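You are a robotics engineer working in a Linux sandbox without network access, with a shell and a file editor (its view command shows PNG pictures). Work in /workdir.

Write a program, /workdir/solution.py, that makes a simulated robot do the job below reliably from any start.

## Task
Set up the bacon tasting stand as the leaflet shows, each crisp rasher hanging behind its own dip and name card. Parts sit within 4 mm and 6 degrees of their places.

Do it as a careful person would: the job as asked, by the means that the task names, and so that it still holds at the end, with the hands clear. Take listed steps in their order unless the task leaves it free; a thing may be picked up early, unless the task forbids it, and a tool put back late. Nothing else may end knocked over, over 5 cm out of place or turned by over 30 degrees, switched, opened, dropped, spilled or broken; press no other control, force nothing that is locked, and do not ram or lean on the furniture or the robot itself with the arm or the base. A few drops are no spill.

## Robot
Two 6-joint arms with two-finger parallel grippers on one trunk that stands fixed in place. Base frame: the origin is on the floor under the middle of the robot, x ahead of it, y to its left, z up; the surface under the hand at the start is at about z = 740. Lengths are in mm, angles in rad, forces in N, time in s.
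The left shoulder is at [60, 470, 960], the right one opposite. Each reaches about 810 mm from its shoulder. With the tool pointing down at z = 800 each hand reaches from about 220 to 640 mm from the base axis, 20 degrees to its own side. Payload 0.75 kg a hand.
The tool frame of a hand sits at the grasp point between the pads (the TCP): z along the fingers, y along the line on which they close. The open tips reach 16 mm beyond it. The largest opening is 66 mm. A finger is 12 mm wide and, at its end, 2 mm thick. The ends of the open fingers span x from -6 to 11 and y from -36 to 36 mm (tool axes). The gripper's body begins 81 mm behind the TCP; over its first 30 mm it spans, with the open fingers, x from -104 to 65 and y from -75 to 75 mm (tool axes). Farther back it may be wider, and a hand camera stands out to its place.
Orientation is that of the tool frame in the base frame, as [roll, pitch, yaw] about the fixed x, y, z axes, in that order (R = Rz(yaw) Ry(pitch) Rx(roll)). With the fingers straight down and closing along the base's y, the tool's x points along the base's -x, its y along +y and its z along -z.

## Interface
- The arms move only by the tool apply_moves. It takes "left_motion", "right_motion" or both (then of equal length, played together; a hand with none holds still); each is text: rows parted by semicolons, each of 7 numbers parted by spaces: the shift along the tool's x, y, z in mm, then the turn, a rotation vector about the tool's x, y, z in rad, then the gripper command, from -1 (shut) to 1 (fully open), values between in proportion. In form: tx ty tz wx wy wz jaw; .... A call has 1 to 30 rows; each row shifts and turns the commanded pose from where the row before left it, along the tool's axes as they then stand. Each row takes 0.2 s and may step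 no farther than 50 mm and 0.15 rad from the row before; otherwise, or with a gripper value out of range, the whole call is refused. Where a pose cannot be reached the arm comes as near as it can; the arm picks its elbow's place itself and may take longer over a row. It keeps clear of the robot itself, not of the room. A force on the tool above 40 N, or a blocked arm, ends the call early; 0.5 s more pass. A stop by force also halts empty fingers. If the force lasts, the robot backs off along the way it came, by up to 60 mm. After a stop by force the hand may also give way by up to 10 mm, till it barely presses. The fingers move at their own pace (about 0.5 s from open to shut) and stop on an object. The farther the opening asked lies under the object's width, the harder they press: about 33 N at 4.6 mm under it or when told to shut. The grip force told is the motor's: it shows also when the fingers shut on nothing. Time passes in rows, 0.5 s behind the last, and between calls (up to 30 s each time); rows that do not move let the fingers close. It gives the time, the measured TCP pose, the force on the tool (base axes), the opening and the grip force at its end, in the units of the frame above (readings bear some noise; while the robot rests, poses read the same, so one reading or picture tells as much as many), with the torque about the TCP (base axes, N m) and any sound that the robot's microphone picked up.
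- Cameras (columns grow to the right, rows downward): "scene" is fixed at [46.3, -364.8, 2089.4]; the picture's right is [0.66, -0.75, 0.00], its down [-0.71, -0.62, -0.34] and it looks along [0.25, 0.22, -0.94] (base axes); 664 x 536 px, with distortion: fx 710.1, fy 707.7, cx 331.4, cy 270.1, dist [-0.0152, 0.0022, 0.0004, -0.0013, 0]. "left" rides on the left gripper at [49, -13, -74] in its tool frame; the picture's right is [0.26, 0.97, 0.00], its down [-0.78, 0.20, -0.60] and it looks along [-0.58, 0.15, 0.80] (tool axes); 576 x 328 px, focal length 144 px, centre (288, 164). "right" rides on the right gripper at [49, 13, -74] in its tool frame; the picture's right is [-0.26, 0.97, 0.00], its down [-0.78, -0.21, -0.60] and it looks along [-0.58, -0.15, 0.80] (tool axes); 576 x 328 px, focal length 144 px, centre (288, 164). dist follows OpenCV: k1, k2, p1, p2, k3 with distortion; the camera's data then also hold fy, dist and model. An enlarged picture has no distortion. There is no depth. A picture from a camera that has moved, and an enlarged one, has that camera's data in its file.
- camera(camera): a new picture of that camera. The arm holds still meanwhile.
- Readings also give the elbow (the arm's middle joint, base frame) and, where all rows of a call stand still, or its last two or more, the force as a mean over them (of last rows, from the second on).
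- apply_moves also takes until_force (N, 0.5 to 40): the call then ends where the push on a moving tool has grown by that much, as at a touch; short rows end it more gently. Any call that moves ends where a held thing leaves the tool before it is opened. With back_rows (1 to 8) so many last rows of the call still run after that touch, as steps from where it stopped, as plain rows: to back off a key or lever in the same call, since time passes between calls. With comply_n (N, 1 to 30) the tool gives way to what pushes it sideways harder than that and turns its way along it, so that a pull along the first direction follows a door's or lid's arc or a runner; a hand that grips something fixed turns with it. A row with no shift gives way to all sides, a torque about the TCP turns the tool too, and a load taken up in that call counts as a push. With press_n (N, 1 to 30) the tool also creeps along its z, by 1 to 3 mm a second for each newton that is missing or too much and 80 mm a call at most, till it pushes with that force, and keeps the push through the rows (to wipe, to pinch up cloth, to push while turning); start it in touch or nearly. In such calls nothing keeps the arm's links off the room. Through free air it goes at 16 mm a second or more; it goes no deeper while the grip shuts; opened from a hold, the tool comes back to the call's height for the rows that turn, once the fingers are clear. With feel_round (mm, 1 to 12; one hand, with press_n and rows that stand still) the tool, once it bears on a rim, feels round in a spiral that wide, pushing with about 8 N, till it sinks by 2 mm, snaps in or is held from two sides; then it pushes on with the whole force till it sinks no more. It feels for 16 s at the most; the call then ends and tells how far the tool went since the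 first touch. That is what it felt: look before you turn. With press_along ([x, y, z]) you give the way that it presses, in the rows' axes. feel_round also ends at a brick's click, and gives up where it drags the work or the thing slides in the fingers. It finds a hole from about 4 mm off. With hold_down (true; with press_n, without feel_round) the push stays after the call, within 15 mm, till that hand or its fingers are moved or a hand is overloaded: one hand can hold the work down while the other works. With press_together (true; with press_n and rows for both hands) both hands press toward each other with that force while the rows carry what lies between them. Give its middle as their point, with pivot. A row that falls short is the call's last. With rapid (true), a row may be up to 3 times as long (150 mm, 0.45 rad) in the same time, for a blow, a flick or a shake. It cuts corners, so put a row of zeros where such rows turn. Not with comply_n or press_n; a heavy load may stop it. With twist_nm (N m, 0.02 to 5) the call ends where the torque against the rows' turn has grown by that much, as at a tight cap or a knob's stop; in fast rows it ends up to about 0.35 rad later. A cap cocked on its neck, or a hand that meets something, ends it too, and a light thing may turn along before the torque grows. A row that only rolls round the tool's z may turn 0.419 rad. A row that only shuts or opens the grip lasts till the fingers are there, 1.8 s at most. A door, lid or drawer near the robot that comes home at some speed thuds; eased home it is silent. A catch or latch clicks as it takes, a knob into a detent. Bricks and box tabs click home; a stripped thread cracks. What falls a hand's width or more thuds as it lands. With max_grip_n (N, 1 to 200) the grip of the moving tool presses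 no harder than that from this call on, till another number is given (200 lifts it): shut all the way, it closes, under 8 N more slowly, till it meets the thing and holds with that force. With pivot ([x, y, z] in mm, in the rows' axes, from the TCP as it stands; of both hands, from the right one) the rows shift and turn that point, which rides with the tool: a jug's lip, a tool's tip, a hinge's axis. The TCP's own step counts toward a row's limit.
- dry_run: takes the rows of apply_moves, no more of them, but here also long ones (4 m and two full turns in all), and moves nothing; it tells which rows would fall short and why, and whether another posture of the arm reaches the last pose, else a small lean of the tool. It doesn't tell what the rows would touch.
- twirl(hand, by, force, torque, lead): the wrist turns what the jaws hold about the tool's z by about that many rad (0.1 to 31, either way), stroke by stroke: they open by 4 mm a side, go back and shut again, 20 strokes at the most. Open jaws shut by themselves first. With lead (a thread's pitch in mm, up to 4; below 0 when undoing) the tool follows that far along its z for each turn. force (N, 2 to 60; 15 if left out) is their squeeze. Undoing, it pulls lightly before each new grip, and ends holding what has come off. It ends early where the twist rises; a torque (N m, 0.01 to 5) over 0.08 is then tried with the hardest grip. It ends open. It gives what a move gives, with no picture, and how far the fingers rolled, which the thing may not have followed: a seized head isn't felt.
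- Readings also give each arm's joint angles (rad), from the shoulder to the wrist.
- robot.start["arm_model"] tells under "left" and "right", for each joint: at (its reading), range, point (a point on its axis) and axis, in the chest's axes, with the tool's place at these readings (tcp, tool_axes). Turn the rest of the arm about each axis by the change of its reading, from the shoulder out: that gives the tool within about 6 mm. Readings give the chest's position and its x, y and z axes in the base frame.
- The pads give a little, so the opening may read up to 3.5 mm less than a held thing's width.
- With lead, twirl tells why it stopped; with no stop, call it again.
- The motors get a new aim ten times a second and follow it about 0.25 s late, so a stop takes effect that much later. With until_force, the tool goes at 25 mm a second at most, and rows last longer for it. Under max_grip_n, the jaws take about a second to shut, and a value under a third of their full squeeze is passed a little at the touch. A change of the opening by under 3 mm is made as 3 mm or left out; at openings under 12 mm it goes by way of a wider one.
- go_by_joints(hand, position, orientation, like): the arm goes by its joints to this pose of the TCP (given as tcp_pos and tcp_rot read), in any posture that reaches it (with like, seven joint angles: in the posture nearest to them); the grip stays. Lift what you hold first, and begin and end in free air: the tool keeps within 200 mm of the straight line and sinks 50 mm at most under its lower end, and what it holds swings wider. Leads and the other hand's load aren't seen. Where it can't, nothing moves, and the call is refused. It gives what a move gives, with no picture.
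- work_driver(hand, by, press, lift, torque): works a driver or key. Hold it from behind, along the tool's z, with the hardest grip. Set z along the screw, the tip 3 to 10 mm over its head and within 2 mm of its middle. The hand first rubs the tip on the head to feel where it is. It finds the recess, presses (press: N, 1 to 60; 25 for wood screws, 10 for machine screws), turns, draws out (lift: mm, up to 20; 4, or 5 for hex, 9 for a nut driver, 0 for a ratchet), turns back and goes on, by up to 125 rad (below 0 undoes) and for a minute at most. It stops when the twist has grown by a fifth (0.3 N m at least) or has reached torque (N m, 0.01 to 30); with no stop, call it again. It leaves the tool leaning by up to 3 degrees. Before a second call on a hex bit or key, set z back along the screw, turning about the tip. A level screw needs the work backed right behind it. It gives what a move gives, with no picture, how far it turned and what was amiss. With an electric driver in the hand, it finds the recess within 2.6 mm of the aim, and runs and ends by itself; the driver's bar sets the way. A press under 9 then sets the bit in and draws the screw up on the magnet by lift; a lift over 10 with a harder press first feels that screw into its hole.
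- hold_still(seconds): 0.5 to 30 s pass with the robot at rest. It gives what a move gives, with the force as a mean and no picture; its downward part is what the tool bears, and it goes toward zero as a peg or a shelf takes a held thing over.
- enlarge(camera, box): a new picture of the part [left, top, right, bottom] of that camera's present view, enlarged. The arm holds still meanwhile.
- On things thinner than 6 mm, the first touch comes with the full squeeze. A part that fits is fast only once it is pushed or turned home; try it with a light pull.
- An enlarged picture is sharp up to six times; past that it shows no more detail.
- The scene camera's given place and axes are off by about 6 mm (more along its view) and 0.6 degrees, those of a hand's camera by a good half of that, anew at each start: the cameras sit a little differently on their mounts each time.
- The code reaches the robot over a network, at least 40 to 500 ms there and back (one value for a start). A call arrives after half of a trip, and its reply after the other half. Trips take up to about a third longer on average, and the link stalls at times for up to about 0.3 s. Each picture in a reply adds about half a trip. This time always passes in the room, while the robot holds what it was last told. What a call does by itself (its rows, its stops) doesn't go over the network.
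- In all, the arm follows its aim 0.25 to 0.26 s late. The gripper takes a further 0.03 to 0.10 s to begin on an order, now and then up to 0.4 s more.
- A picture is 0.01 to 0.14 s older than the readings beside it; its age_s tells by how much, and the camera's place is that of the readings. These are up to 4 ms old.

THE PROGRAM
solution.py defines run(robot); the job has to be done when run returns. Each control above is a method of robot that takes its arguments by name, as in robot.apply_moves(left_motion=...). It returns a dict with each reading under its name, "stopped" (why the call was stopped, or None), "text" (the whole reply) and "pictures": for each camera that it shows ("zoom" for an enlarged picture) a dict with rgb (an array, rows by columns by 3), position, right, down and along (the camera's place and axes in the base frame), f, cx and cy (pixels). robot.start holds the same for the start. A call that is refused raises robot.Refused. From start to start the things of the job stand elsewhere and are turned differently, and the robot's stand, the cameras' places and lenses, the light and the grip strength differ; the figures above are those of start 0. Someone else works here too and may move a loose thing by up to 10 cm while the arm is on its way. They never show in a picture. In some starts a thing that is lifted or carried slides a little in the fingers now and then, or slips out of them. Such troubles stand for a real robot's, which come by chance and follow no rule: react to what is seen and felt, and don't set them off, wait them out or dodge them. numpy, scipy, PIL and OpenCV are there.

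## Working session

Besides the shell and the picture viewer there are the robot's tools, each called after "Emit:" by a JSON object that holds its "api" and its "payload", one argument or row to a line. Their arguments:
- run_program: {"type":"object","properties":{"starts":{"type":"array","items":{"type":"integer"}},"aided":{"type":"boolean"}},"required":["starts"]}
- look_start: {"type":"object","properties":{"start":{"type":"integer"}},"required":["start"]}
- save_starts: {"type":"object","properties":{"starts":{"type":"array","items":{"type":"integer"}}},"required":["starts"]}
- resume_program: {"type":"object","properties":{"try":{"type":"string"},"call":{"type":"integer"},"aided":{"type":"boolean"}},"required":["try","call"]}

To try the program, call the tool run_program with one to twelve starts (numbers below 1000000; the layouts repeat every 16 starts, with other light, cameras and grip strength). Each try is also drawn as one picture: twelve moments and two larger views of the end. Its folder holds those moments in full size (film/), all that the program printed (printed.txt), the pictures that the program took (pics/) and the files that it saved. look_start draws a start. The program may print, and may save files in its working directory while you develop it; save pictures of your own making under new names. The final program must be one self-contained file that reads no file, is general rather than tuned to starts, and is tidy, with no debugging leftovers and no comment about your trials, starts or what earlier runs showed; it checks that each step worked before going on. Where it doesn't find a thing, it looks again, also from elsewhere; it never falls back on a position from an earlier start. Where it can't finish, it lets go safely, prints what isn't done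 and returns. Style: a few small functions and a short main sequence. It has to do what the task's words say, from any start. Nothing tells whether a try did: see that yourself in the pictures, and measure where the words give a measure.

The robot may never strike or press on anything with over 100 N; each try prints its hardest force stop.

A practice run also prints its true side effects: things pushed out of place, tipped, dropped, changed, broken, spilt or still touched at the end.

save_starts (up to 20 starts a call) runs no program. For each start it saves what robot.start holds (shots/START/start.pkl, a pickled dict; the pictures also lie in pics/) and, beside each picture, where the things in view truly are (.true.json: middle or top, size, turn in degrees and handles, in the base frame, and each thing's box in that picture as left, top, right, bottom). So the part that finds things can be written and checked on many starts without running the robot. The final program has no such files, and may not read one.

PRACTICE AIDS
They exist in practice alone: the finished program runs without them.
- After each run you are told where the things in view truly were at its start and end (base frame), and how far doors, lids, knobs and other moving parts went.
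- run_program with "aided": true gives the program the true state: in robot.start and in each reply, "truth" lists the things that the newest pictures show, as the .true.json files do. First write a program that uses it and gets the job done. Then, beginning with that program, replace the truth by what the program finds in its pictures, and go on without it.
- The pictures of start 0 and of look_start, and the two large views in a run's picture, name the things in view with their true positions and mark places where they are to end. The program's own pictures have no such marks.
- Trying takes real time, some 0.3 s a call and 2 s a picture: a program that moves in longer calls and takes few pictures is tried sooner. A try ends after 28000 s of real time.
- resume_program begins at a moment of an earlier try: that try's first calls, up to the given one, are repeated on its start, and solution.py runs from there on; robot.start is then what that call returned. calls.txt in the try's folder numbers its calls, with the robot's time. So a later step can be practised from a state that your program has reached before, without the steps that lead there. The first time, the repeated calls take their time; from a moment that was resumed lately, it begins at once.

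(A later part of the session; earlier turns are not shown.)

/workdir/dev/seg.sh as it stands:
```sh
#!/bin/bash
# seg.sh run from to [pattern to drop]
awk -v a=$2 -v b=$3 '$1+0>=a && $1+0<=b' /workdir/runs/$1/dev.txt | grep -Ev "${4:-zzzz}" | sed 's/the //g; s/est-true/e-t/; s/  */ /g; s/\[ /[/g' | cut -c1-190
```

View /workdir/tmp/a.png

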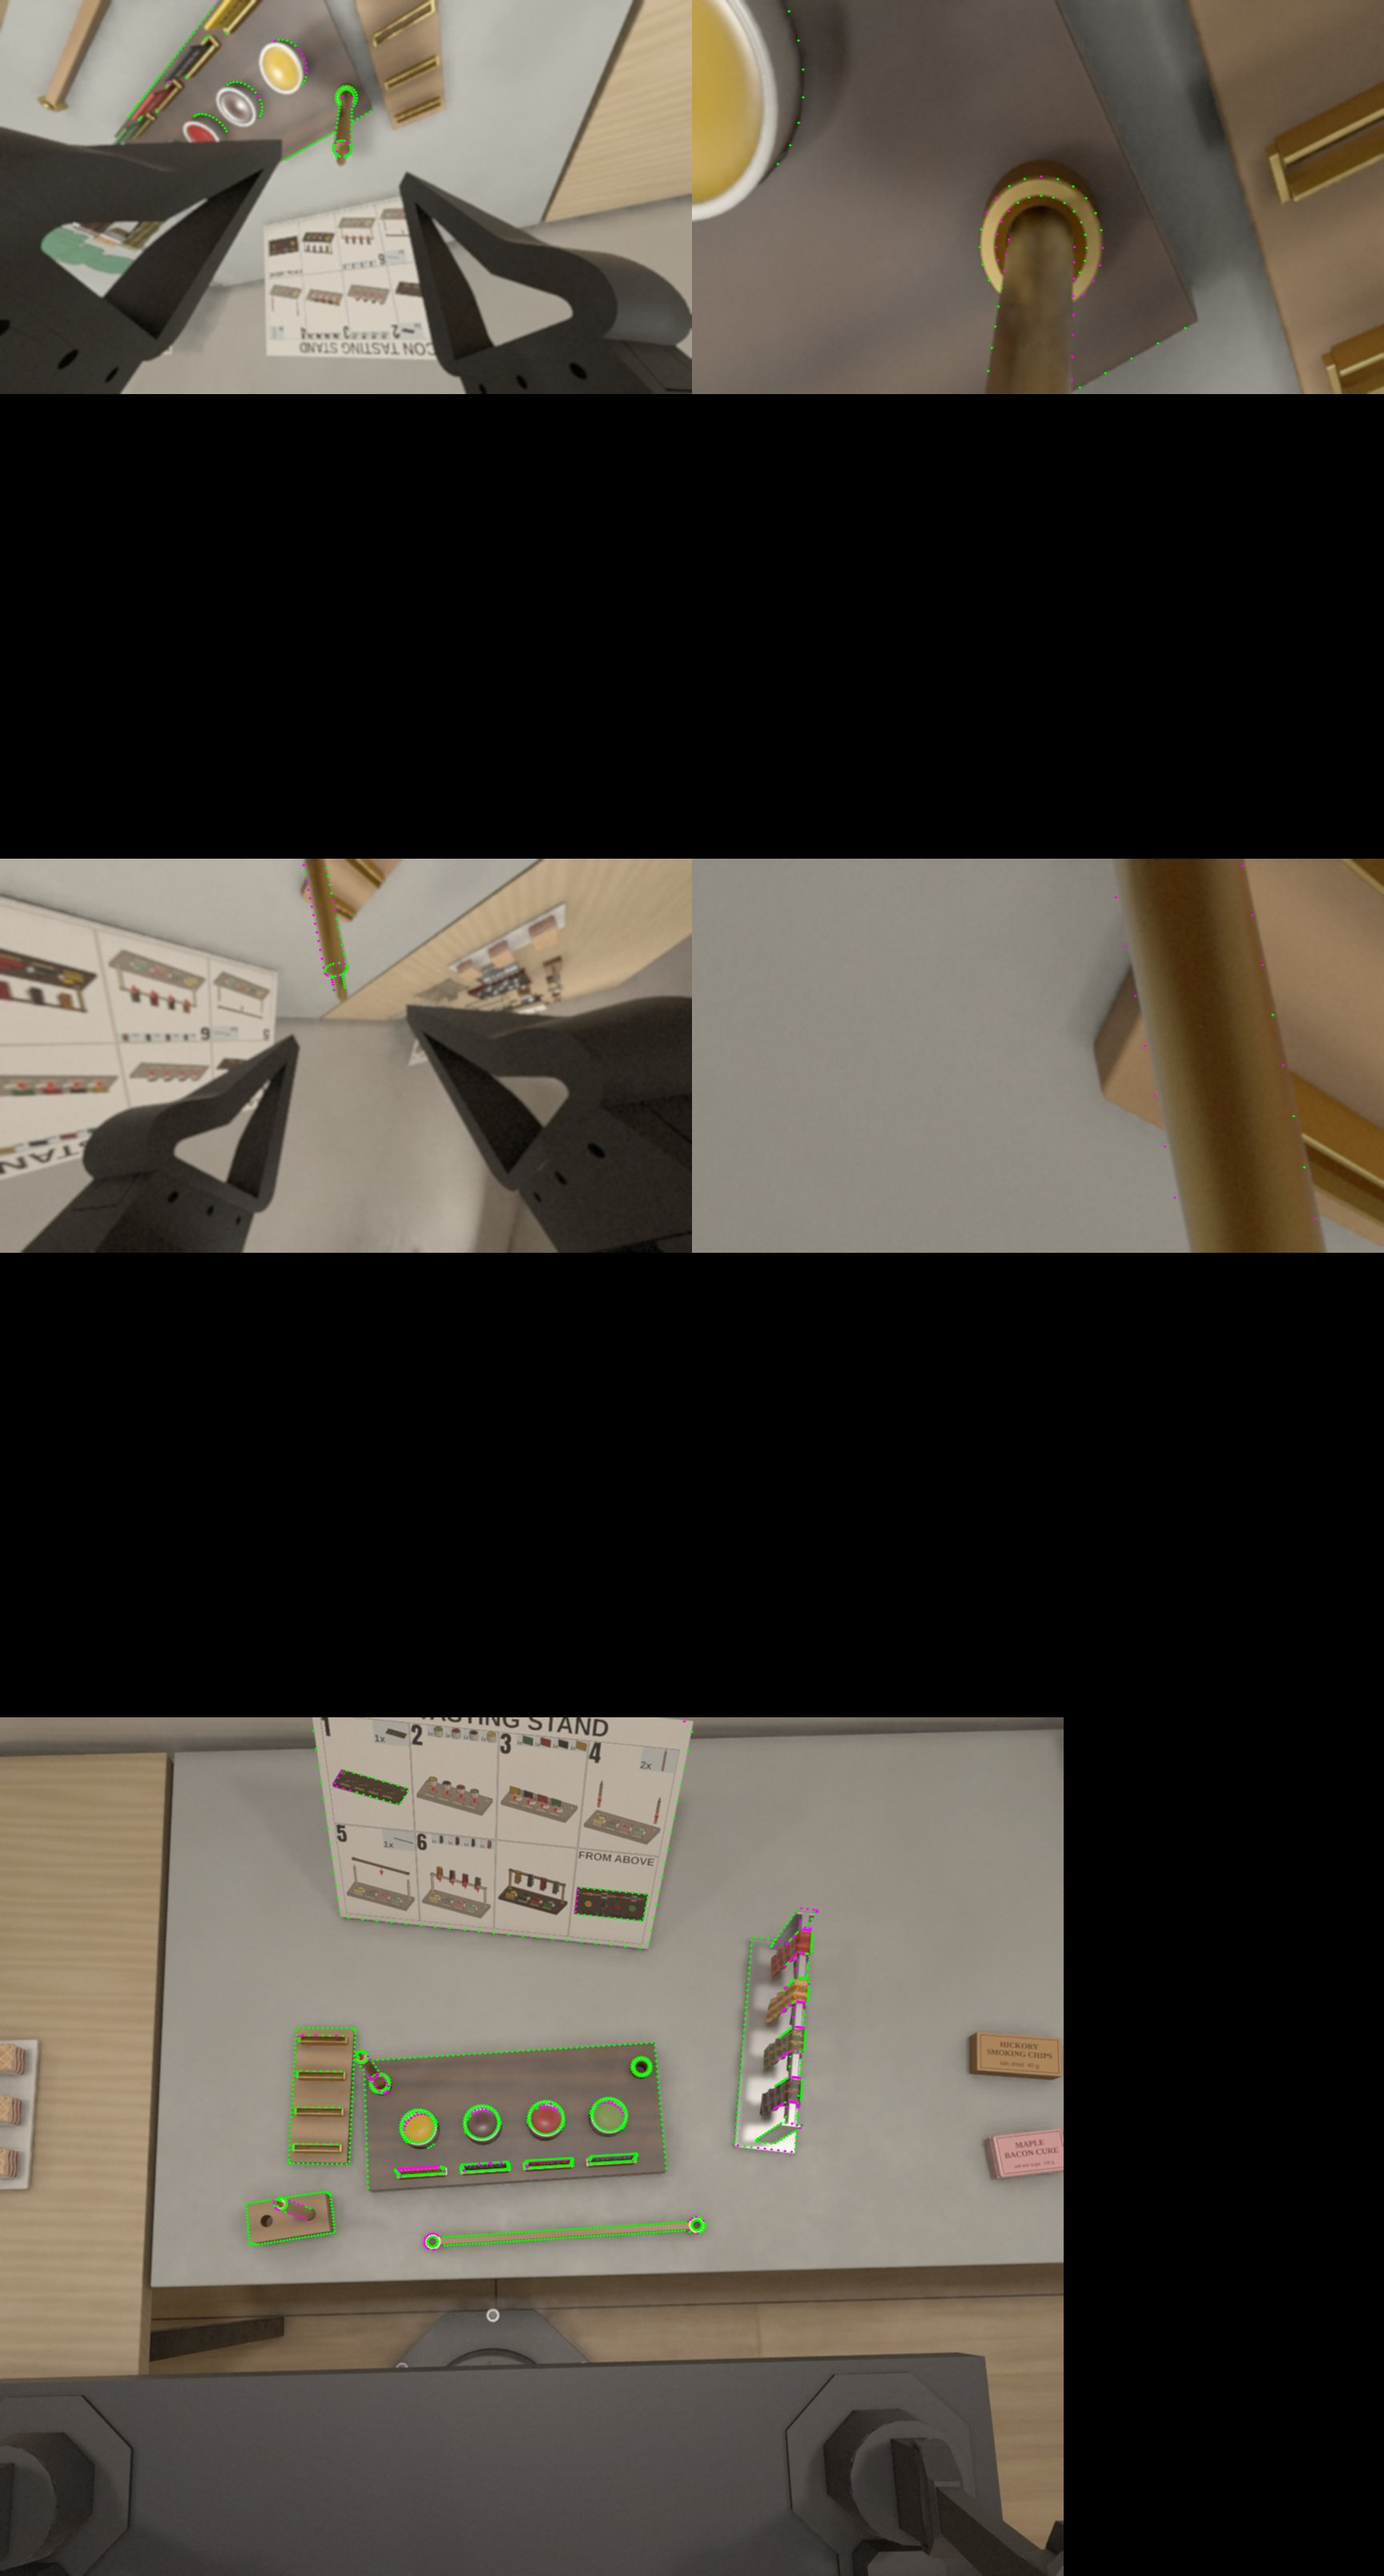

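```bash
cd /workdir/dev; cat t_plan.py; cat t_route.py; cat ed.py; grep -E "REVIEW|PRINT|ADJUST" ../runs/030_start8/dev.txt ../runs/030_start0/dev.txt ../runs/030_start2/dev.txt | cut -c9-330
```

```text
from s4 import *
import sys,json,os
class Rob:
    def __init__(s,k):s.start=pickle.load(open(f'../shots/{k}/start.pkl','rb'))
def world_of(k):
    if k>=13:
        w=World(Rob(0));_,things,truth=saved({13:'022_start13',14:'025_start14',15:'025_start15'}[k],5 if k==13 else 2)
        for t,u in zip(w.things,things):
            t.T,t.lost,t.support=u.T,u.lost,u.support and w.things[things.index(u.support)]
        for t in w.things:t.seat=inv(t.support.T)@t.T if t.support else t.T
        return w
    w=World(Rob(k));L=truth_things(k)
    for t in w.things:
        if t.kind is LEAFLET:t.T=pickle.load(open('../tmp/leaf%d.pkl'%k,'rb'))
        else:
            u=[u for u in L if u.kind is t.kind and (u.label==t.label or t.kind is POST)][0];L.remove(u);t.T=u.T
        t.lost=False
    for t in w.things:
        if t.support:t.seat=inv(t.support.T)@t.T
        else:t.seat=t.T
    return w
if __name__=='__main__':
  for k in map(int,sys.argv[1:]):
    w=world_of(k);msg='';t0=time.time()
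    for step in w.steps:
        queue=list(step);fails=0
        queue.sort(key=lambda p:-norm((w.stand.T@p.goal)[:2,3]-p.T[:2,3]))
        while queue and fails<6:
            p=queue.pop(0)
            try:
                m=''
                for leg in range(3):
                    a,b=Planner(w,p).first_leg();w.rest(p,b.support,b.seat)
                    m+=' %s%d%s(%.0f+%.0f)'%(a.arm.side[0].upper(),round(np.arccos(-a.grasp[2,2])/DEG),''.join('~%.0f'%(lean_of(s.posture)/DEG) for s in (a,b)) if lean_of(a.posture)+lean_of(b.posture)>.01 else '',a.cost,b.cost)
                    if w.is_placed(p):break
                msg+=' |'+p.label[:2]+m
            except Trouble as e:msg+=' | NO '+p.label;queue.append(p);fails+=1
        msg+=' ##'
    print(k,'%.0fs'%(time.time()-t0),msg.rstrip(),flush=True)
from t_plan import *
for k in map(int,sys.argv[2:]):
    w=world_of(k)
    for step in w.steps[:int(sys.argv[1])]:
        queue=sorted(step,key=lambda p:-norm(w.offset(p)[:2,3]));fails=0
        while queue and fails<6:
            p=queue.pop(0)
            try:
                for leg in range(3):
                    a,b=Planner(w,p).first_leg();arm=a.arm
                    arm.load,arm.held,p.support=p,inv(a.grasp),None;arm.opening=0;arm.gap=p.kind.width
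                    arm.note(arm.angles_at(a.above(p.kind.lift)))
                    goal=beside(w,arm,b.above(p.kind.lift),p.kind.asides[1],b.support if p.kind is POST else None)
                    t0=time.time();way=route(w,arm,goal);t1=time.time()-t0
                    ob=w.obstacles(p);fine=path([arm.tool]+way,4);r=np.array([room(arm,T,ob) for T in fine]);d=np.array([min(norm((T-e)[:3,3]) for e in (arm.tool,goal)) for T in fine])
                    P=np.array([(T@arm.held)[:3,3] for T in way]);s=np.r_[0,np.cumsum(norm(np.diff(P,axis=0),axis=1))]
                    print(k,p.label[:2],p.kind.name,arm.side[0],a.place[:2,3].round(),b.place[:2,3].round(),'n',len(way),'cpu %.1f'%t1,'room %.0f %.0f'%(r.min(),r[d>60].min() if (d>60).any() else 99),'h',np.interp(np.arange(0,s[-1],40),s,P[:,2]-TABLE).astype(int),flush=True)
                    arm.load=None;w.rest(p,b.support,b.seat)
                    if w.is_placed(p):break
            except Trouble as e:print(k,e);queue.append(p);fails+=1
def sub(f,a,b):
    f='/workdir/src/'+f if '/' not in f else f
    s=open(f).read(); assert s.count(a)==1,(f,a,s.count(a)); open(f,'w').write(s.replace(a,b))
def swap(f,a,b,new):
    f='/workdir/src/'+f
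    s=open(f).read(); i=s.index(a); j=s.index(b,i) if b else len(s); open(f,'w').write(s[:i]+new+s[j:])
030_start8/dev.txt: 337.6 #133 PRINT the right arm was stopped: stopped in row 7 (right hand): the held thing left the tool; the commanded pose is now the measured one
030_start8/dev.txt: 750.2 #308 REVIEW v025_review amiss [] stand [ 0.  -0.1 -0. ] 
030_start8/dev.txt:1227.2 #508 REVIEW v048_review amiss [] stand [ 0.9  1.  -0.1] 
030_start8/dev.txt:1361.3 #560 REVIEW v055_review amiss [] stand [ 0.9  1.  -0.1] 
030_start8/dev.txt:1428.5 #590 REVIEW v059_review amiss ['the rail'] stand [ 0.9  1.  -0.1] 
030_start8/dev.txt:1453.2 #598 REVIEW v061_review amiss ['the rail'] stand [ 0.9  1.  -0.1] 
030_start8/dev.txt:1477.8 #606 REVIEW v063_review amiss ['the rail'] stand [ 0.9  1.  -0.1] 
030_start8/dev.txt:1727.6 #707 REVIEW v077_review amiss ['the rail', 'the maple rasher', 'the pepper rasher', 'the chilli rasher', 'the herb rasher'] stand [ 0.9  1.  -0.1] 
030_start8/dev.txt:1745.9 #714 ADJUST the maple rasher off [-2.7 -0.1 -0.1] lean 0.3
030_start8/dev.txt:1775.3 #731 ADJUST the pepper rasher off [-3.   0.7 -0. ] lean 0.4
030_start8/dev.txt:1801.0 #746 ADJUST the chilli rasher off [-3.3 -0.   0.3] lean 1.4
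030_start8/dev.txt:1831.0 #763 ADJUST the herb rasher off [-5.4 -0.8  0.2] lean 0.3
030_start8/dev.txt:1870.2 #781 REVIEW v087_review amiss [] stand [ 0.9  1.  -0.1] 
030_start8/dev.txt:1870.2 #781 PRINT the stand is set up
030_start0/dev.txt: 526.6 #220 REVIEW v017_review amiss [] stand [ 0.1 -0.   0. ] 
030_start0/dev.txt: 753.2 #318 REVIEW v030_review amiss ['the pepper card'] stand [-0.1  0.  -0. ] 
030_start0/dev.txt: 767.4 #322 PRINT the pepper card is not where it was
030_start0/dev.txt: 796.2 #332 PRINT the pepper card is not where it was
030_start0/dev.txt: 825.2 #342 ADJUST the pepper card off [ 2.9 -0.2 -0.5] lean 8.4
030_start0/dev.txt: 855.7 #356 REVIEW v037_review amiss [] stand [ 0.  -0.1  0. ] 
030_start0/dev.txt:1054.2 #438 REVIEW v047_review amiss [] stand [ 0. -0.  0.] 
030_start0/dev.txt:1123.5 #468 REVIEW v051_review amiss [] stand [ 0. -0. -0.] 
030_start0/dev.txt:1345.2 #564 REVIEW v064_review amiss ['the pepper rasher'] stand [ 0.  -0.1 -0. ] 
030_start0/dev.txt:1360.1 #568 ADJUST the pepper rasher off [ 2.4  1.  -0.1] lean 1.0
030_start0/dev.txt:1397.3 #585 REVIEW v067_review amiss [] stand [ 0.  -0.1 -0. ] 
030_start0/dev.txt:1397.3 #585 PRINT the stand is set up
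030_start2/dev.txt: 564.6 #229 REVIEW v018_review amiss [] stand [ 0.  0. -0.] 
030_start2/dev.txt: 869.4 #352 REVIEW v034_review amiss [] stand [ 0. -0. -0.] 
030_start2/dev.txt:1078.6 #434 REVIEW v044_review amiss [] stand [ 0.  -0.  -0.1] 
030_start2/dev.txt:1147.0 #462 REVIEW v048_review amiss [] stand [ 0.  -0.  -0.1] 
030_start2/dev.txt:1255.4 #499 ADJUST the maple rasher off [-1.3 -2.3 -1.1] lean 5.2
030_start2/dev.txt:1476.6 #589 REVIEW v065_review amiss ['the maple rasher'] stand [ 0.  -0.  -0.1] 
030_start2/dev.txt:1492.6 #593 ADJUST the maple rasher off [5.4 0.4 0.2] lean 1.6
030_start2/dev.txt:1580.0 #633 REVIEW v071_review amiss [] stand [ 0.  -0.  -0.1] 
030_start2/dev.txt:1580.0 #633 PRINT the stand is set up
```

```bash
cd /workdir/dev; for r in 8 0 2; do echo == $r; grep -A1 -E "REVIEW" ../runs/030_start$r/dev.txt | tail -2 | cut -c1-600; tail -5 ../runs/030_start$r/dev.txt | cut -c1-600; done; cat trailer.py
```

```text
== 8
1870.2 #781 REVIEW v087_review amiss [] stand [ 0.9  1.  -0.1] 
      the rail off [ 0.  0. -0.] lean 0.9 true [ 0.7 -0.5  0. ]/0 
      the pepper rasher off [ 0.3 -0.2  0.1] lean 0.3 true [ 0.2 -1.2  0. ]/0 
      the chilli rasher off [ 0.8 -0.4  0.4] lean 1.4 true [ 1.9 -1.1  0. ]/0 
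      the herb rasher off [ 0.1 -0.8  0.1] lean 0.3 true [ 0.5 -1.3  0. ]/0
1870.2 #781 PRINT the stand is set up
1870.2 #781 END cpu 146
== 0
1397.3 #585 REVIEW v067_review amiss [] stand [ 0.  -0.1 -0. ] 
      the rail off [0. 0. 0.] lean 0.9 true [-0.1  0.2  0. ]/0 
      the pepper rasher off [-0.3  1.1 -0. ] lean 0.6 true [-0.2  0.3  0. ]/0 
      the chilli rasher off [2.  1.2 0.1] lean 1.3 true [1.1 1.  0. ]/0 
      the herb rasher off [ 2.3  0.1 -0.2] lean 0.1 true [ 2.2 -0.3  0. ]/0
1397.3 #585 PRINT the stand is set up
1397.3 #585 END cpu 126
== 2
1580.0 #633 REVIEW v071_review amiss [] stand [ 0.  -0.  -0.1] 
      the rail off [0. 0. 0.] lean 1.0 true [0.  0.2 0. ]/0 
      the pepper rasher off [ 1.4  0.  -0. ] lean 1.3 true [1.9 0.2 0. ]/0 
      the chilli rasher off [0.6 0.3 0.2] lean 1.6 true [ 0.1 -0.1  0. ]/0 
      the herb rasher off [ 0.2  0.6 -0. ] lean 0.3 true [0.4 0.5 0. ]/0
1580.0 #633 PRINT the stand is set up
1580.0 #633 END cpu 129


# ======== development trailer
import pickle, time, builtins, traceback, os
np.set_printoptions(precision=1, suppress=True, linewidth=200)
DEV = dict(t=0, truth={}, n=0, calls=0, log=open('dev.txt', 'w'), cpu=time.process_time(), world=None)
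TRUE_NAMES = {CUP: dict(maple='mustard cup', pepper='barbecue sauce cup', chilli='ketchup cup', herb='herb dip cup'),
              CARD: {f: f + ' name card' for f in COLUMNS}, RASHER: {f: 'crisp %s rasher' % f for f in COLUMNS},
              STAND: {'': 'walnut tasting stand'}, RAIL: {'': 'bacon rail'}}
def say(*a):
    builtins.print('%6.1f #%d' % (DEV['t'], DEV['calls']), *a, file=DEV['log'], flush=True)
def print(*a):
    say('PRINT', *a); builtins.print('%.0f' % DEV['t'], *a)
def truth_of(thing):
    c = [t for t in DEV['truth'].get('all', []) if t['name'] == TRUE_NAMES.get(thing.kind, {}).get(thing.label) or (thing.kind is POST and 'post' in t['name'])]
    if not c: return ''
    mid = carry(thing.T, (thing.kind.corners[1:].min(0) + thing.kind.corners[1:].max(0)) / 2)
    t = min(c, key=lambda t: norm(mid - t['centre']))
    return 'est-true %s yaw %.1f tilt %s' % (mid - t['centre'], (yaw_of(thing.T) / DEG - t['yaw'] + 90) % 180 - 90 if thing.kind.period else 0, t.get('tilt'))
class Spy:
    def __init__(s, robot): s.r = robot; s.start = robot.start; s.Refused = robot.Refused
    def __getattr__(s, name):
        def call(**k):
            r = getattr(s.r, name)(**k); DEV['calls'] += 1
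            DEV['t'] = r.get('time_s', DEV['t'])
            if r.get('truth'): DEV['truth']['all'] = r['truth']
            odd = [l for l in r['text'].split('\n') if l.split(':')[0].split('_')[0] not in ('time', 'left', 'right', 'chest position', 'chest axes')] if name == 'apply_moves' else []
            odd = [l[:200] for l in odd if any(w in l.lower() for w in ('sound', 'short', 'stop', 'thud', 'click', 'crack', 'slip', 'left the'))]
            odd = [l for l in odd if not l.startswith('stops so far')]
            if odd or r.get('stopped'): say('REPLY', r.get('stopped'), odd)
            return r
        return call
def dev_picture(views, things, tag):
    ims = []
    for v in views:
        im = (255 * (np.clip(v.rgb, 0, 255) / 255) ** .65).astype(np.uint8); k = 1.5 if im.shape[1] < 700 else 1
        im = cv2.resize(im, None, fx=k, fy=k, interpolation=cv2.INTER_CUBIC)
        for thing in things:
            E = v.edges(thing, thing.T)
            if len(E):
                u, _ = v.normals(E, thing.T); m, n, f = v.match(E, thing.T, 2)
                for a, b, c in zip(u, m, f): cv2.circle(im, tuple((((a + .5) * k - .5) * 16).astype(int)), 16, (0, 255, 0) if c and norm(a - b) < 1.2 else (255, 0, 255), -1, cv2.LINE_AA, 4)
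        ims.append(im)
    DEV['n'] += 1; name = 'v%03d_%s' % (DEV['n'], tag.replace('the ', '').replace(' ', '_'))
    cv2.imwrite(name + '.jpg', np.hstack(ims)[:, :, ::-1], [1, 85])
    w = DEV['world']
    pickle.dump(dict(views=[dict(rgb=cv2.imencode('.png', v.raw)[1], f=v.f, cx=v.centre[0] + .5, cy=v.centre[1] + .5, T=v.T, hands=getattr(v, 'handpose', None)) for v in views],
                     things=[(t.kind.name, t.label, t.T, t.known, w.things.index(t.support) if t.support else None) for t in w.things], truth=DEV['truth'].get('all')), open(name + '.pkl', 'wb'))
    return name
_init = View.__init__
def _view_init(s, picture, *a, **k): _init(s, picture, *a, **k); s.raw = picture['rgb']
View.__init__ = _view_init
_look = World.look
def _wlook(s, arm, *a):
    v = _look(s, arm, *a); v.handpose = (arm.tool, arm.gap); DEV['views'] = (DEV.get('views', []) + [v])[-2:]; return v
World.look = _wlook
_fit = fit
def fit(views, thing, T, doubt, reach, about=None):
    r = _fit(views, thing, T, doubt, reach, about); share, U = r.share, r.T
    if DEV.get('verbose') and DEV.get('lastfit') != (thing, tuple(doubt), DEV['calls']):
        DEV['lastfit'] = (thing, tuple(doubt), DEV['calls'])
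        ref = T if about is None else about; d = inv(ref) @ U @ inv(T) @ ref
        say('     fit %s %.2f' % (thing, share), d[:3, 3], rotvec(d[:3, :3]) / DEG)
    return r
def traced(name, before=None, after=None, verbose=False):
    f = globals()[name]
    def g(*a, **k):
        if before: before(*a)
        old = DEV.get('verbose'); DEV['verbose'] = verbose or old; r = None
        try:
            r = f(*a, **k); return r
        finally:
            DEV['verbose'] = old
            if after:
                try: after(r, *a)
                except Exception: say(traceback.format_exc())
    globals()[name] = g
def off(w, part):
    d = inv(w.stand.T @ part.goal) @ part.T; return 'off %s lean %.1f' % (d[:3, 3], lean_of(d) / DEG)
def desc(s): return '%s corner %.0f tilt %.0f lean %.0f slope %.1f cost %.1f at %s on %s' % (s.arm.side, s.corner, np.arccos(-s.grasp[2, 2]) / DEG, lean_of(s.posture) / DEG, norm(s.way[:2]) / s.way[2], s.cost, s.place[:3, 3], s.support)
traced('inspect', None, lambda r, w, arm, p, t: say('  inspect', p, dev_picture(DEV['views'], [p] + [p.support] * bool(p.support), 'inspect ' + str(p)), truth_of(p), off(w, p)), True)
def _hold_before(arm, views): DEV['held'] = arm.load
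traced('check_hold', _hold_before, lambda r, arm, views: say('  hold gap %.1f' % arm.gap, truth_of(DEV['held'])), True)
def _confirm_after(r, w, views, thing, near):
    load = [a.load for a in w.arms if a.load]
    if load and thing.kind is not load[0].kind: say('  aim', truth_of(thing), dev_picture(views, load + [thing], 'aim ' + str(load[0])))
traced('confirm', None, _confirm_after, True)
traced('insert', None, lambda r, w, s, nudge: say('  insert', r, nudge, s.arm.load and (s.arm.miss(s.tool, s.arm.held[:3, 3]), 'gap', s.arm.gap)))
def true_off(w, part):
    all = DEV['truth'].get('all', []); st = [t for t in all if 'stand' in t['name']]
    c = [t for t in all if t['name'] == TRUE_NAMES.get(part.kind, {}).get(part.label) or (part.kind is POST and 'post' in t['name'])]
    if not c or not st: return ''
    mid = (part.kind.corners[1:].min(0) + part.kind.corners[1:].max(0)) / 2; t = min(c, key=lambda t: norm(carry(part.T, mid) - t['centre']))
    R = w.stand.T[:3, :3]; posts = [np.array(t['centre']) for t in all if 'post' in t['name']]
    if len(posts) == 2 and abs(norm(posts[0] - posts[1]) - 336) < 4:
        d = posts[0] - posts[1]; d = d * np.sign(d @ R[:, 0]); R = rz(np.arctan2(d[1], d[0]))
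    return 'true %s/%s' % (R.T @ (np.array(t['centre']) - st[0]['centre']) + [0, 0, 18] - carry(part.goal, mid), t['tilt'])
_zoom = World.zoom
def _wzoom(s, points):
    v = _zoom(s, points); DEV['views'] = (DEV.get('views', []) + [v])[-2:]; return v
World.zoom = _wzoom
def _review_after(r, w, parts, within):
    say('REVIEW', dev_picture(DEV['views'], parts + [w.stand], 'review'), 'amiss', [str(p) for p in r or []], 'stand', untwist(inv(w.stand.home) @ w.stand.T)[3:],
        *['\n      %s %s %s' % (p, off(w, p), true_off(w, p)) for p in parts if p.kind in ALOFT or p.kind is parts[-1].kind or p in (r or [])])
traced('review', None, _review_after, True)
traced('adjust', lambda w, p, s: (say('ADJUST', p, off(w, p)), builtins.print('%.0f adjust' % DEV['t'], p)))
traced('take', lambda p, s: say('TAKE', p, desc(s), 'cpu %.0f' % time.process_time()))
traced('put', lambda w, p, s: say('PUT', p, desc(s)))
traced('survey', None, lambda r, w, v, things: say('SURVEY', dev_picture([v], [t for t in things if t.known], 'survey'), 'lost', [str(t) for t in things if not t.known], *['\n      %s %s' % (t, truth_of(t)) for t in things if t.known and t.kind in (STAND, RAIL, CUP)]))
traced('calibrate', None, lambda r, w: say('CALIBRATED', *[(a.zeros / DEG, rotvec((inv(a.given_mount) @ a.mount)[:3, :3]) / DEG, (inv(a.given_mount) @ a.mount)[:3, 3], untwist(inv(at(*a.shoulder)) @ a.footing) / np.repeat([DEG, 1], 3)) for a in w.arms], truth_of(w.stand)))
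_sighting = sighting
DEV['sight'] = []
def sighting(views, thing, T, predict):
    f = _fit(views, thing, T, *(((1, 1, 1, 5, 5, 5), 1.5) if thing is GRIPPER else (LOOSE, 4))); old = thing.T; thing.T = f.T; d = inv(old) @ f.T
    say('  cal %s %.2f' % (thing, f.share), d[:3, 3], rotvec(d[:3, :3]) / DEG, 'cam', views[0].T[:3, 3], 'f', [round(v.f) for v in views], dev_picture(views, [thing], 'cal') if DEV.get('calpics') else ''); thing.T = old
    DEV['sight'].append((thing.kind.name, f.share, inv(views[0].T) @ f.T, f.certainty, [(a.q, a.given_mount) for a in DEV['world'].arms], views[0].T))
    return _sighting(views, thing, T, predict)
DEV['servo'] = []
_follow = Arm.follow
def _afollow(s, poses, learn=True):
    rec = dict(side=s.side, t=DEV['t'], start=s.q.copy(), want=s.angles_at(poses[-1]), play=s.play, load=str(s.load), learn=learn, n=len(poses), before=s.command)
    _follow(s, poses, learn); rec.update(q=s.q.copy(), cmd=s.command, aim=s.aim, way=s.way); DEV['servo'].append(rec)
Arm.follow = _afollow
_move = Arm.move
def _amove(s, T, *a, **k):
    try: _move(s, T, *a, **k)
    finally: say('       move z %.0f miss' % T[2, 3], s.miss(T, s.held[:3, 3] if s.load else TIP), rotvec(s.tool[:3, :3] @ T[:3, :3].T) / DEG, 'strain %.2f' % s.strain(T))
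Arm.move = _amove
_winit = World.__init__
def _world_init(s, robot): _winit(s, robot); DEV['world'] = s
World.__init__ = _world_init
_run = run
def run(robot):
    try: _run(Spy(robot))
    except Exception as e: print(repr(e) if 'enough' in repr(e) else traceback.format_exc()[-700:])
    pickle.dump(dict(servo=DEV['servo'], sight=DEV['sight'], truth=DEV['truth'].get('all')), open('log.pkl', 'wb'))
    say('END cpu %.0f' % time.process_time())
```

```bash
cd /workdir/dev; ./seg.sh 030_start8 1361 1760 'move z' | cut -c1-170
```

```text
1361.3 #560 fit stand 0.97 [0.9 1. -0.1] [0. -0. 0.1]
1361.3 #560 fit maple cup 0.91 [0.1 -0.8 0.1] [0.2 0.2 0. ]
1361.3 #560 fit pepper cup 0.92 [0.1 -1.1 -0. ] [0.4 0. 0. ]
1361.3 #560 fit chilli cup 0.92 [-0.7 -1. 0. ] [0.3 -0.1 0. ]
1361.3 #560 fit herb cup 0.89 [0.9 -0.2 0.1] [0.1 -0.3 0. ]
1361.3 #560 fit maple card 0.75 [0.6 -0. 0. ] [0. -0.4 0. ]
1361.3 #560 fit pepper card 0.85 [-0.4 0.1 0. ] [0.4 -0.1 0. ]
1361.3 #560 fit chilli card 0.94 [0.9 0.2 -0.1] [0.3 -0.5 0.4]
1361.3 #560 fit herb card 0.86 [-0.3 0. 0.1] [0.1 -0.1 -0.1]
1361.3 #560 fit first post 0.57 [-0.1 -0.1 0. ] [0.1 -0.1 -0. ]
1361.3 #560 fit second post 0.72 [-0.2 -0.1 -0. ] [-0.2 0.2 -0. ]
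1361.3 #560 REVIEW v055_review amiss [] stand [0.9 1. -0.1] 
1375.1 #564 fit rail 0.89 [-2. -0.1 1.4] [0.4 0.1 -0.1]
1375.1 #564 inspect rail v056_inspect_rail e-t [0.3 -3.7 1.4] yaw -0.6 tilt 0 off [8.4 168.1 -156.5] lean 0.4
1375.1 #564 TAKE rail right corner 0 tilt 0 lean 0 slope 0.0 cost 0.9 at [308.7 -211.8 740. ] on None cpu 128
1391.5 #572 PUT rail right corner 0 tilt 0 lean 0 slope 0.0 cost 0.6 at [474.2 -180.6 897.9] on stand
1396.8 #575 fit stand 0.83 [1.8 1.3 -0.2] [-0. -0.1 -0.1]
1396.8 #575 aim e-t [0.2 -3.4 -0.2] yaw -0.9 tilt 0 v057_aim_rail
1408.7 #580 insert True 0 (array([2.2, 0.7, 1.7]), 'gap', 9.2)
1416.0 #586 fit stand 0.87 [1.1 1.2 -0.4] [-0. -0.1 -0.1]
1416.0 #586 fit rail 0.74 [0.4 -1. 0.1] [0.9 0. 0.2]
1416.0 #586 inspect rail v058_inspect_rail e-t [1. -3.7 -0.4] yaw -0.7 tilt 0 off [0.4 -1. 0.1] lean 0.9
1428.5 #590 fit stand 0.97 [0.9 1. -0.1] [0. -0. 0.1]
1428.5 #590 fit maple cup 0.89 [0.1 -0.7 0.1] [0.2 0.3 0. ]
1428.5 #590 fit pepper cup 0.95 [0.1 -1.1 0.1] [0.1 0. -0. ]
1428.5 #590 fit chilli cup 0.91 [-0.6 -1. 0.1] [0.1 -0.3 0. ]
1428.5 #590 fit herb cup 0.89 [0.9 -0.1 0.1] [0.2 -0.4 0. ]
1428.5 #590 fit maple card 0.76 [0.2 0.1 -0.1] [0.2 0. -0.1]
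1428.5 #590 fit pepper card 0.84 [-0.5 0.1 0. ] [0.4 -0. -0. ]
1428.5 #590 fit chilli card 0.94 [0.9 0.2 -0.1] [0.3 -0.5 0.4]
1428.5 #590 fit herb card 0.87 [-0.3 0.1 0.1] [0.1 -0.1 -0.1]
1428.5 #590 fit rail 0.60 [-0.2 -0.2 0. ] [0.9 0. -0. ]
1428.5 #590 REVIEW v059_review amiss ['rail'] stand [0.9 1. -0.1] 
1440.8 #594 fit stand 0.85 [1.7 1.1 -0.9] [-0. -0. -0.1]
1440.8 #594 fit rail 0.71 [0.3 -0.8 0.3] [1.9 0. 0.2]
1440.8 #594 inspect rail v060_inspect_rail e-t [0.8 -3.3 -0.6] yaw -0.7 tilt 0 off [0.3 -0.8 0.3] lean 1.9
1453.2 #598 fit stand 0.97 [0.9 1. -0.1] [0. -0. 0.1]
1453.2 #598 fit maple cup 0.89 [0.1 -0.7 0.1] [0.2 0.2 -0. ]
1453.2 #598 fit pepper cup 0.95 [0.1 -1.1 0.1] [0.1 0. 0. ]
1453.2 #598 fit chilli cup 0.92 [-0.6 -1. 0.1] [0.1 -0.4 -0. ]
1453.2 #598 fit herb cup 0.89 [0.9 -0.1 0.1] [0.2 -0.4 -0. ]
1453.2 #598 fit maple card 0.75 [0.4 0. -0. ] [0.1 -0.1 -0. ]
1453.2 #598 fit pepper card 0.85 [-0.5 0.1 0. ] [0.4 -0. -0. ]
1453.2 #598 fit chilli card 0.95 [0.9 0.2 -0.1] [0.3 -0.5 0.4]
1453.2 #598 fit herb card 0.86 [-0.3 0. 0.1] [0.1 -0.1 -0.1]
1453.2 #598 fit rail 0.61 [-0.2 -0.2 0. ] [0.9 -0. -0. ]
1453.2 #598 REVIEW v061_review amiss ['rail'] stand [0.9 1. -0.1] 
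1465.5 #602 fit stand 0.85 [1.4 1.2 -0.8] [-0. -0.1 -0.1]
1465.5 #602 fit rail 0.71 [0.5 -0.8 0.2] [1.5 0. 0.2]
1465.5 #602 inspect rail v062_inspect_rail e-t [0.6 -3.3 -0.6] yaw -0.7 tilt 0 off [0.5 -0.8 0.2] lean 1.5
1477.8 #606 fit stand 0.97 [0.9 1. -0.1] [0. -0. 0.1]
1477.8 #606 fit maple cup 0.89 [-0. -0.7 0.1] [0.2 0.5 0. ]
1477.8 #606 fit pepper cup 0.95 [0.1 -1.1 0.1] [0.1 0. 0. ]
1477.8 #606 fit chilli cup 0.92 [-0.6 -1. 0.1] [0.1 -0.4 -0. ]
1477.8 #606 fit herb cup 0.89 [0.9 -0.1 0.1] [0.2 -0.4 0. ]
1477.8 #606 fit maple card 0.75 [0.2 0. -0.1] [0.1 -0. -0. ]
1477.8 #606 fit pepper card 0.85 [-0.5 0.2 0.1] [0.4 -0. -0. ]
1477.8 #606 fit chilli card 0.95 [0.9 0.2 -0.1] [0.3 -0.5 0.4]
1477.8 #606 fit herb card 0.87 [-0.2 0.1 0.1] [0.2 -0.1 -0.1]
1477.8 #606 fit rail 0.60 [-0.2 -0.2 0. ] [0.9 -0. -0. ]
1477.8 #606 REVIEW v063_review amiss ['rail'] stand [0.9 1. -0.1] 
1490.4 #610 fit stand 0.84 [1. 1.2 -0.8] [-0. -0. -0.1]
1490.4 #610 fit rail 0.73 [0.3 -0.9 0.1] [1.4 0. 0.2]
1490.4 #610 inspect rail v064_inspect_rail e-t [0.9 -3.9 -0.7] yaw -0.7 tilt 0 off [0.3 -0.9 0.1] lean 1.4
1510.4 #616 fit rack 0.87 [0.5 -0. -2.8] [-0. -0.2 0.2]
1510.4 #616 fit herb rasher 0.73 [-2.5 -1. 0.9] [-0.9 -0.5 0.6]
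1510.4 #616 inspect herb rasher v065_inspect_herb_rasher e-t [-3.7 -5.4 -1.9] yaw -0.4 tilt 0 off [-420.3 69.3 -56.9] lean 1.2
1510.4 #616 TAKE herb rasher right corner 0 tilt 15 lean 0 slope 0.0 cost 0.8 at [482.5 -487.9 853.2] on rack cpu 133
1526.3 #621 PUT herb rasher right corner 0 tilt 15 lean 0 slope 0.0 cost 2.1 at [444.7 -64.1 911.2] on stand
1537.4 #625 fit herb rasher 0.58 [-0.1 -1.4 3.9] [1.6 2.6 -1.2]
1537.4 #625 fit herb rasher 0.70 [2.3 -0.6 1.7] [0.7 -2.3 -0.9]
1537.4 #625 hold gap 18.7 e-t [4.1 -1.2 -1.6] yaw 0.5 tilt 1
1537.4 #625 fit stand 0.85 [0.9 1.3 -0.2] [-0.1 -0.1 0.1]
1537.4 #625 aim e-t [0.6 -3.9 -0.4] yaw -0.8 tilt 0 v066_aim_herb_rasher
1547.0 #628 insert True 0 (array([0.6, -0.3, 0.8]), 'gap', 18.7)
1555.1 #634 fit stand 0.86 [0.7 1.3 -0.4] [-0. -0.2 -0. ]
1555.1 #634 fit herb rasher 0.55 [-0.5 -1.5 0.2] [3.8 -0. -0.9]
1555.1 #634 inspect herb rasher v067_inspect_herb_rasher e-t [-1.5 -0.1 -0.1] yaw -0.8 tilt 0 off [-0.5 -1.5 0.2] lean 3.8
1564.2 #638 fit rack 0.89 [-2.4 0.4 -2.3] [0. -0.5 0.1]
1564.2 #638 fit chilli rasher 0.80 [0.7 -1.1 0.6] [-1.4 -0.2 1. ]
1564.2 #638 inspect chilli rasher v068_inspect_chilli_rasher e-t [-3. -7.8 -1.7] yaw -0.1 tilt 0 off [-383.1 -47.3 -55.6] lean 1.7
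1564.2 #638 TAKE chilli rasher right corner 0 tilt 0 lean 0 slope 0.0 cost 0.3 at [603. -500.5 853.7] on rack cpu 134
1577.7 #642 PUT chilli rasher right corner 0 tilt 0 lean 0 slope 0.0 cost 1.1 at [464.1 -142. 911.3] on stand
1586.2 #646 fit chilli rasher 0.61 [-0.1 -0.7 -2.1] [1.3 -0.3 -0.4]
1586.2 #646 fit chilli rasher 0.63 [0.6 -0.5 -3.2] [1.5 0.5 -0.5]
1586.2 #646 hold gap 19.0 e-t [2.3 -2.5 -0.6] yaw -0.3 tilt 1
1586.2 #646 fit stand 0.85 [1.2 1.1 -0.1] [-0.1 -0. 0. ]
1586.2 #646 aim e-t [0.6 -3.9 -0.1] yaw -0.8 tilt 0 v069_aim_chilli_rasher
1600.8 #652 insert True 0 (array([-0.3, -1.5, 1.4]), 'gap', 19.0)
1609.2 #658 fit stand 0.84 [0.9 1.2 -0.4] [-0.1 -0.1 0. ]
1609.2 #658 fit chilli rasher 0.66 [-2.1 -1.2 0.5] [3.9 -0.5 -1.4]
1609.2 #658 inspect chilli rasher v070_inspect_chilli_rasher e-t [3.2 -3. -0.1] yaw 0.1 tilt 0 off [-2. -1.4 0.3] lean 1.6
1618.3 #662 fit rack 0.87 [-0.1 -0.2 -2.5] [-0. 0. 0.1]
1618.3 #662 fit pepper rasher 0.71 [-0.8 -1.1 0.6] [3. -0.2 0.7]
1618.3 #662 inspect pepper rasher v071_inspect_pepper_rasher e-t [-2.3 -2.2 -1.8] yaw -0.4 tilt 0 off [-239.2 127. -56.8] lean 2.9
1618.3 #662 TAKE pepper rasher right corner 0 tilt 0 lean 0 slope 0.0 cost 0.4 at [420.3 -481.3 853.5] on rack cpu 136
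1632.2 #666 PUT pepper rasher right corner 0 tilt 0 lean 0 slope 0.0 cost 1.3 at [483.8 -219.4 911.5] on stand
1641.2 #670 fit pepper rasher 0.61 [1.4 -0.7 -1.7] [0.6 -0.5 -0.1]
1641.2 #670 fit pepper rasher 0.64 [3. -0.5 -4. ] [0.7 2.4 -0.7]
1641.2 #670 hold gap 19.7 e-t [0.6 -2.3 -0.9] yaw -0.8 tilt 0
1641.2 #670 fit stand 0.84 [0.9 1.2 -0.3] [-0.1 -0.1 0.1]
1641.2 #670 aim e-t [0.5 -4. -0.2] yaw -0.8 tilt 0 v072_aim_pepper_rasher
1656.0 #676 insert True 0 (array([-0.4, -0.8, -0.2]), 'gap', 19.7)
1664.2 #682 fit stand 0.86 [1.2 1. -0.4] [-0.1 -0. 0. ]
1664.2 #682 fit pepper rasher 0.81 [-1.9 -0.5 0.1] [-2.2 0. 0.6]
1664.2 #682 inspect pepper rasher v073_inspect_pepper_rasher e-t [2.4 -2.3 -0.2] yaw -0.2 tilt 0 off [-1.9 -0.5 0.1] lean 2.2
1672.9 #686 fit rack 0.86 [-1.3 0.3 -2.6] [-0. -0.1 0.1]
1672.9 #686 fit maple rasher 0.66 [0.4 -0.9 1.7] [2.5 -0.6 2. ]
1672.9 #686 inspect maple rasher v074_inspect_maple_rasher e-t [-1.7 -4.3 -0.9] yaw 0.8 tilt 0 off [-202. 10.6 -56.5] lean 2.5
1672.9 #686 TAKE maple rasher right corner 0 tilt 0 lean 0 slope 0.0 cost 0.3 at [542.4 -494.1 853.4] on rack cpu 138
1686.6 #690 PUT maple rasher right corner 0 tilt 0 lean 0 slope 0.0 cost 1.4 at [503.5 -296.6 911.6] on stand
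1696.8 #694 fit maple rasher 0.58 [0.1 -0.6 -0.5] [0.6 0. -0.2]
1696.8 #694 fit maple rasher 0.56 [-1.2 -0.7 1. ] [-0.9 -2.9 0.1]
1696.8 #694 hold gap 19.7 e-t [-0.4 -1.5 -0.8] yaw 0.3 tilt 0
1696.8 #694 fit stand 0.91 [1.2 1.1 0.1] [0. 0.1 0.1]
1696.8 #694 aim e-t [0.3 -4.2 -0.1] yaw -0.7 tilt 0 v075_aim_maple_rasher
1706.2 #697 insert True 0 (array([-0. , -0.2, -0.1]), 'gap', 19.7)
1714.6 #703 fit stand 0.86 [1.1 1.1 -0.5] [-0. 0. -0.]
1714.6 #703 fit maple rasher 0.44 [1.2 -1. -0.1] [2.8 -0.2 -0.6]
1714.6 #703 inspect maple rasher v076_inspect_maple_rasher e-t [-2.8 0.3 -0.5] yaw -0.5 tilt 0 off [1.2 -1. -0.1] lean 2.8
1727.6 #707 fit stand 0.97 [0.9 1. -0.1] [0. -0. 0.1]
1727.6 #707 fit maple cup 0.89 [0.1 -0.8 0.1] [0.2 0.3 0. ]
1727.6 #707 fit pepper cup 0.95 [0.1 -1.1 0.1] [0.1 0. 0. ]
1727.6 #707 fit chilli cup 0.91 [-0.6 -1. 0.1] [0.1 -0.4 0. ]
1727.6 #707 fit herb cup 0.88 [0.9 -0.1 0.1] [0.2 -0.4 0. ]
1727.6 #707 fit maple card 0.74 [0.4 0. -0. ] [0.1 -0.2 0. ]
1727.6 #707 fit pepper card 0.85 [-0.5 0.2 0.1] [0.4 -0. -0. ]
1727.6 #707 fit chilli card 0.95 [0.9 0.2 -0.1] [0.3 -0.5 0.4]
1727.6 #707 fit herb card 0.85 [-0.2 0.1 0. ] [0.2 -0.1 -0.1]
1727.6 #707 fit rail 0.61 [-0.2 -0.1 0. ] [1. -0. 0.]
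1727.6 #707 fit maple rasher 0.43 [-2.2 0.3 -0. ] [-0.6 -0.6 -3.3]
1727.6 #707 fit pepper rasher 0.32 [0.3 0.7 -0.1] [-0.2 0.5 -1. ]
1727.6 #707 fit chilli rasher 0.36 [0.3 -0.1 -0.1] [0.7 -0.5 -0.3]
1727.6 #707 fit herb rasher 0.40 [0.3 -0.9 0.1] [0.6 -0.3 0.8]
1727.6 #707 REVIEW v077_review amiss ['rail', 'maple rasher', 'pepper rasher', 'chilli rasher', 'herb rasher'] stand [0.9 1. -0.1] 
1741.0 #711 fit stand 0.82 [1.5 1.4 -0.7] [-0.1 -0. -0.1]
1741.0 #711 fit rail 0.65 [1. -1.2 0.1] [0.9 0. 0.2]
1741.0 #711 inspect rail v078_inspect_rail e-t [0.7 -1.7 -0.5] yaw -0.7 tilt 0 off [1. -1.2 0.1] lean 0.9
1745.9 #714 fit stand 0.89 [0.6 1.1 -0.2] [-0. -0. 0.]
1745.9 #714 inspect maple rasher v079_inspect_maple_rasher e-t [-0.4 -3.7 -0.3] yaw 1.9 tilt 0 off [-2.7 -0.1 -0.1] lean 0.3
1745.9 #714 ADJUST maple rasher off [-2.7 -0.1 -0.1] lean 0.3
```

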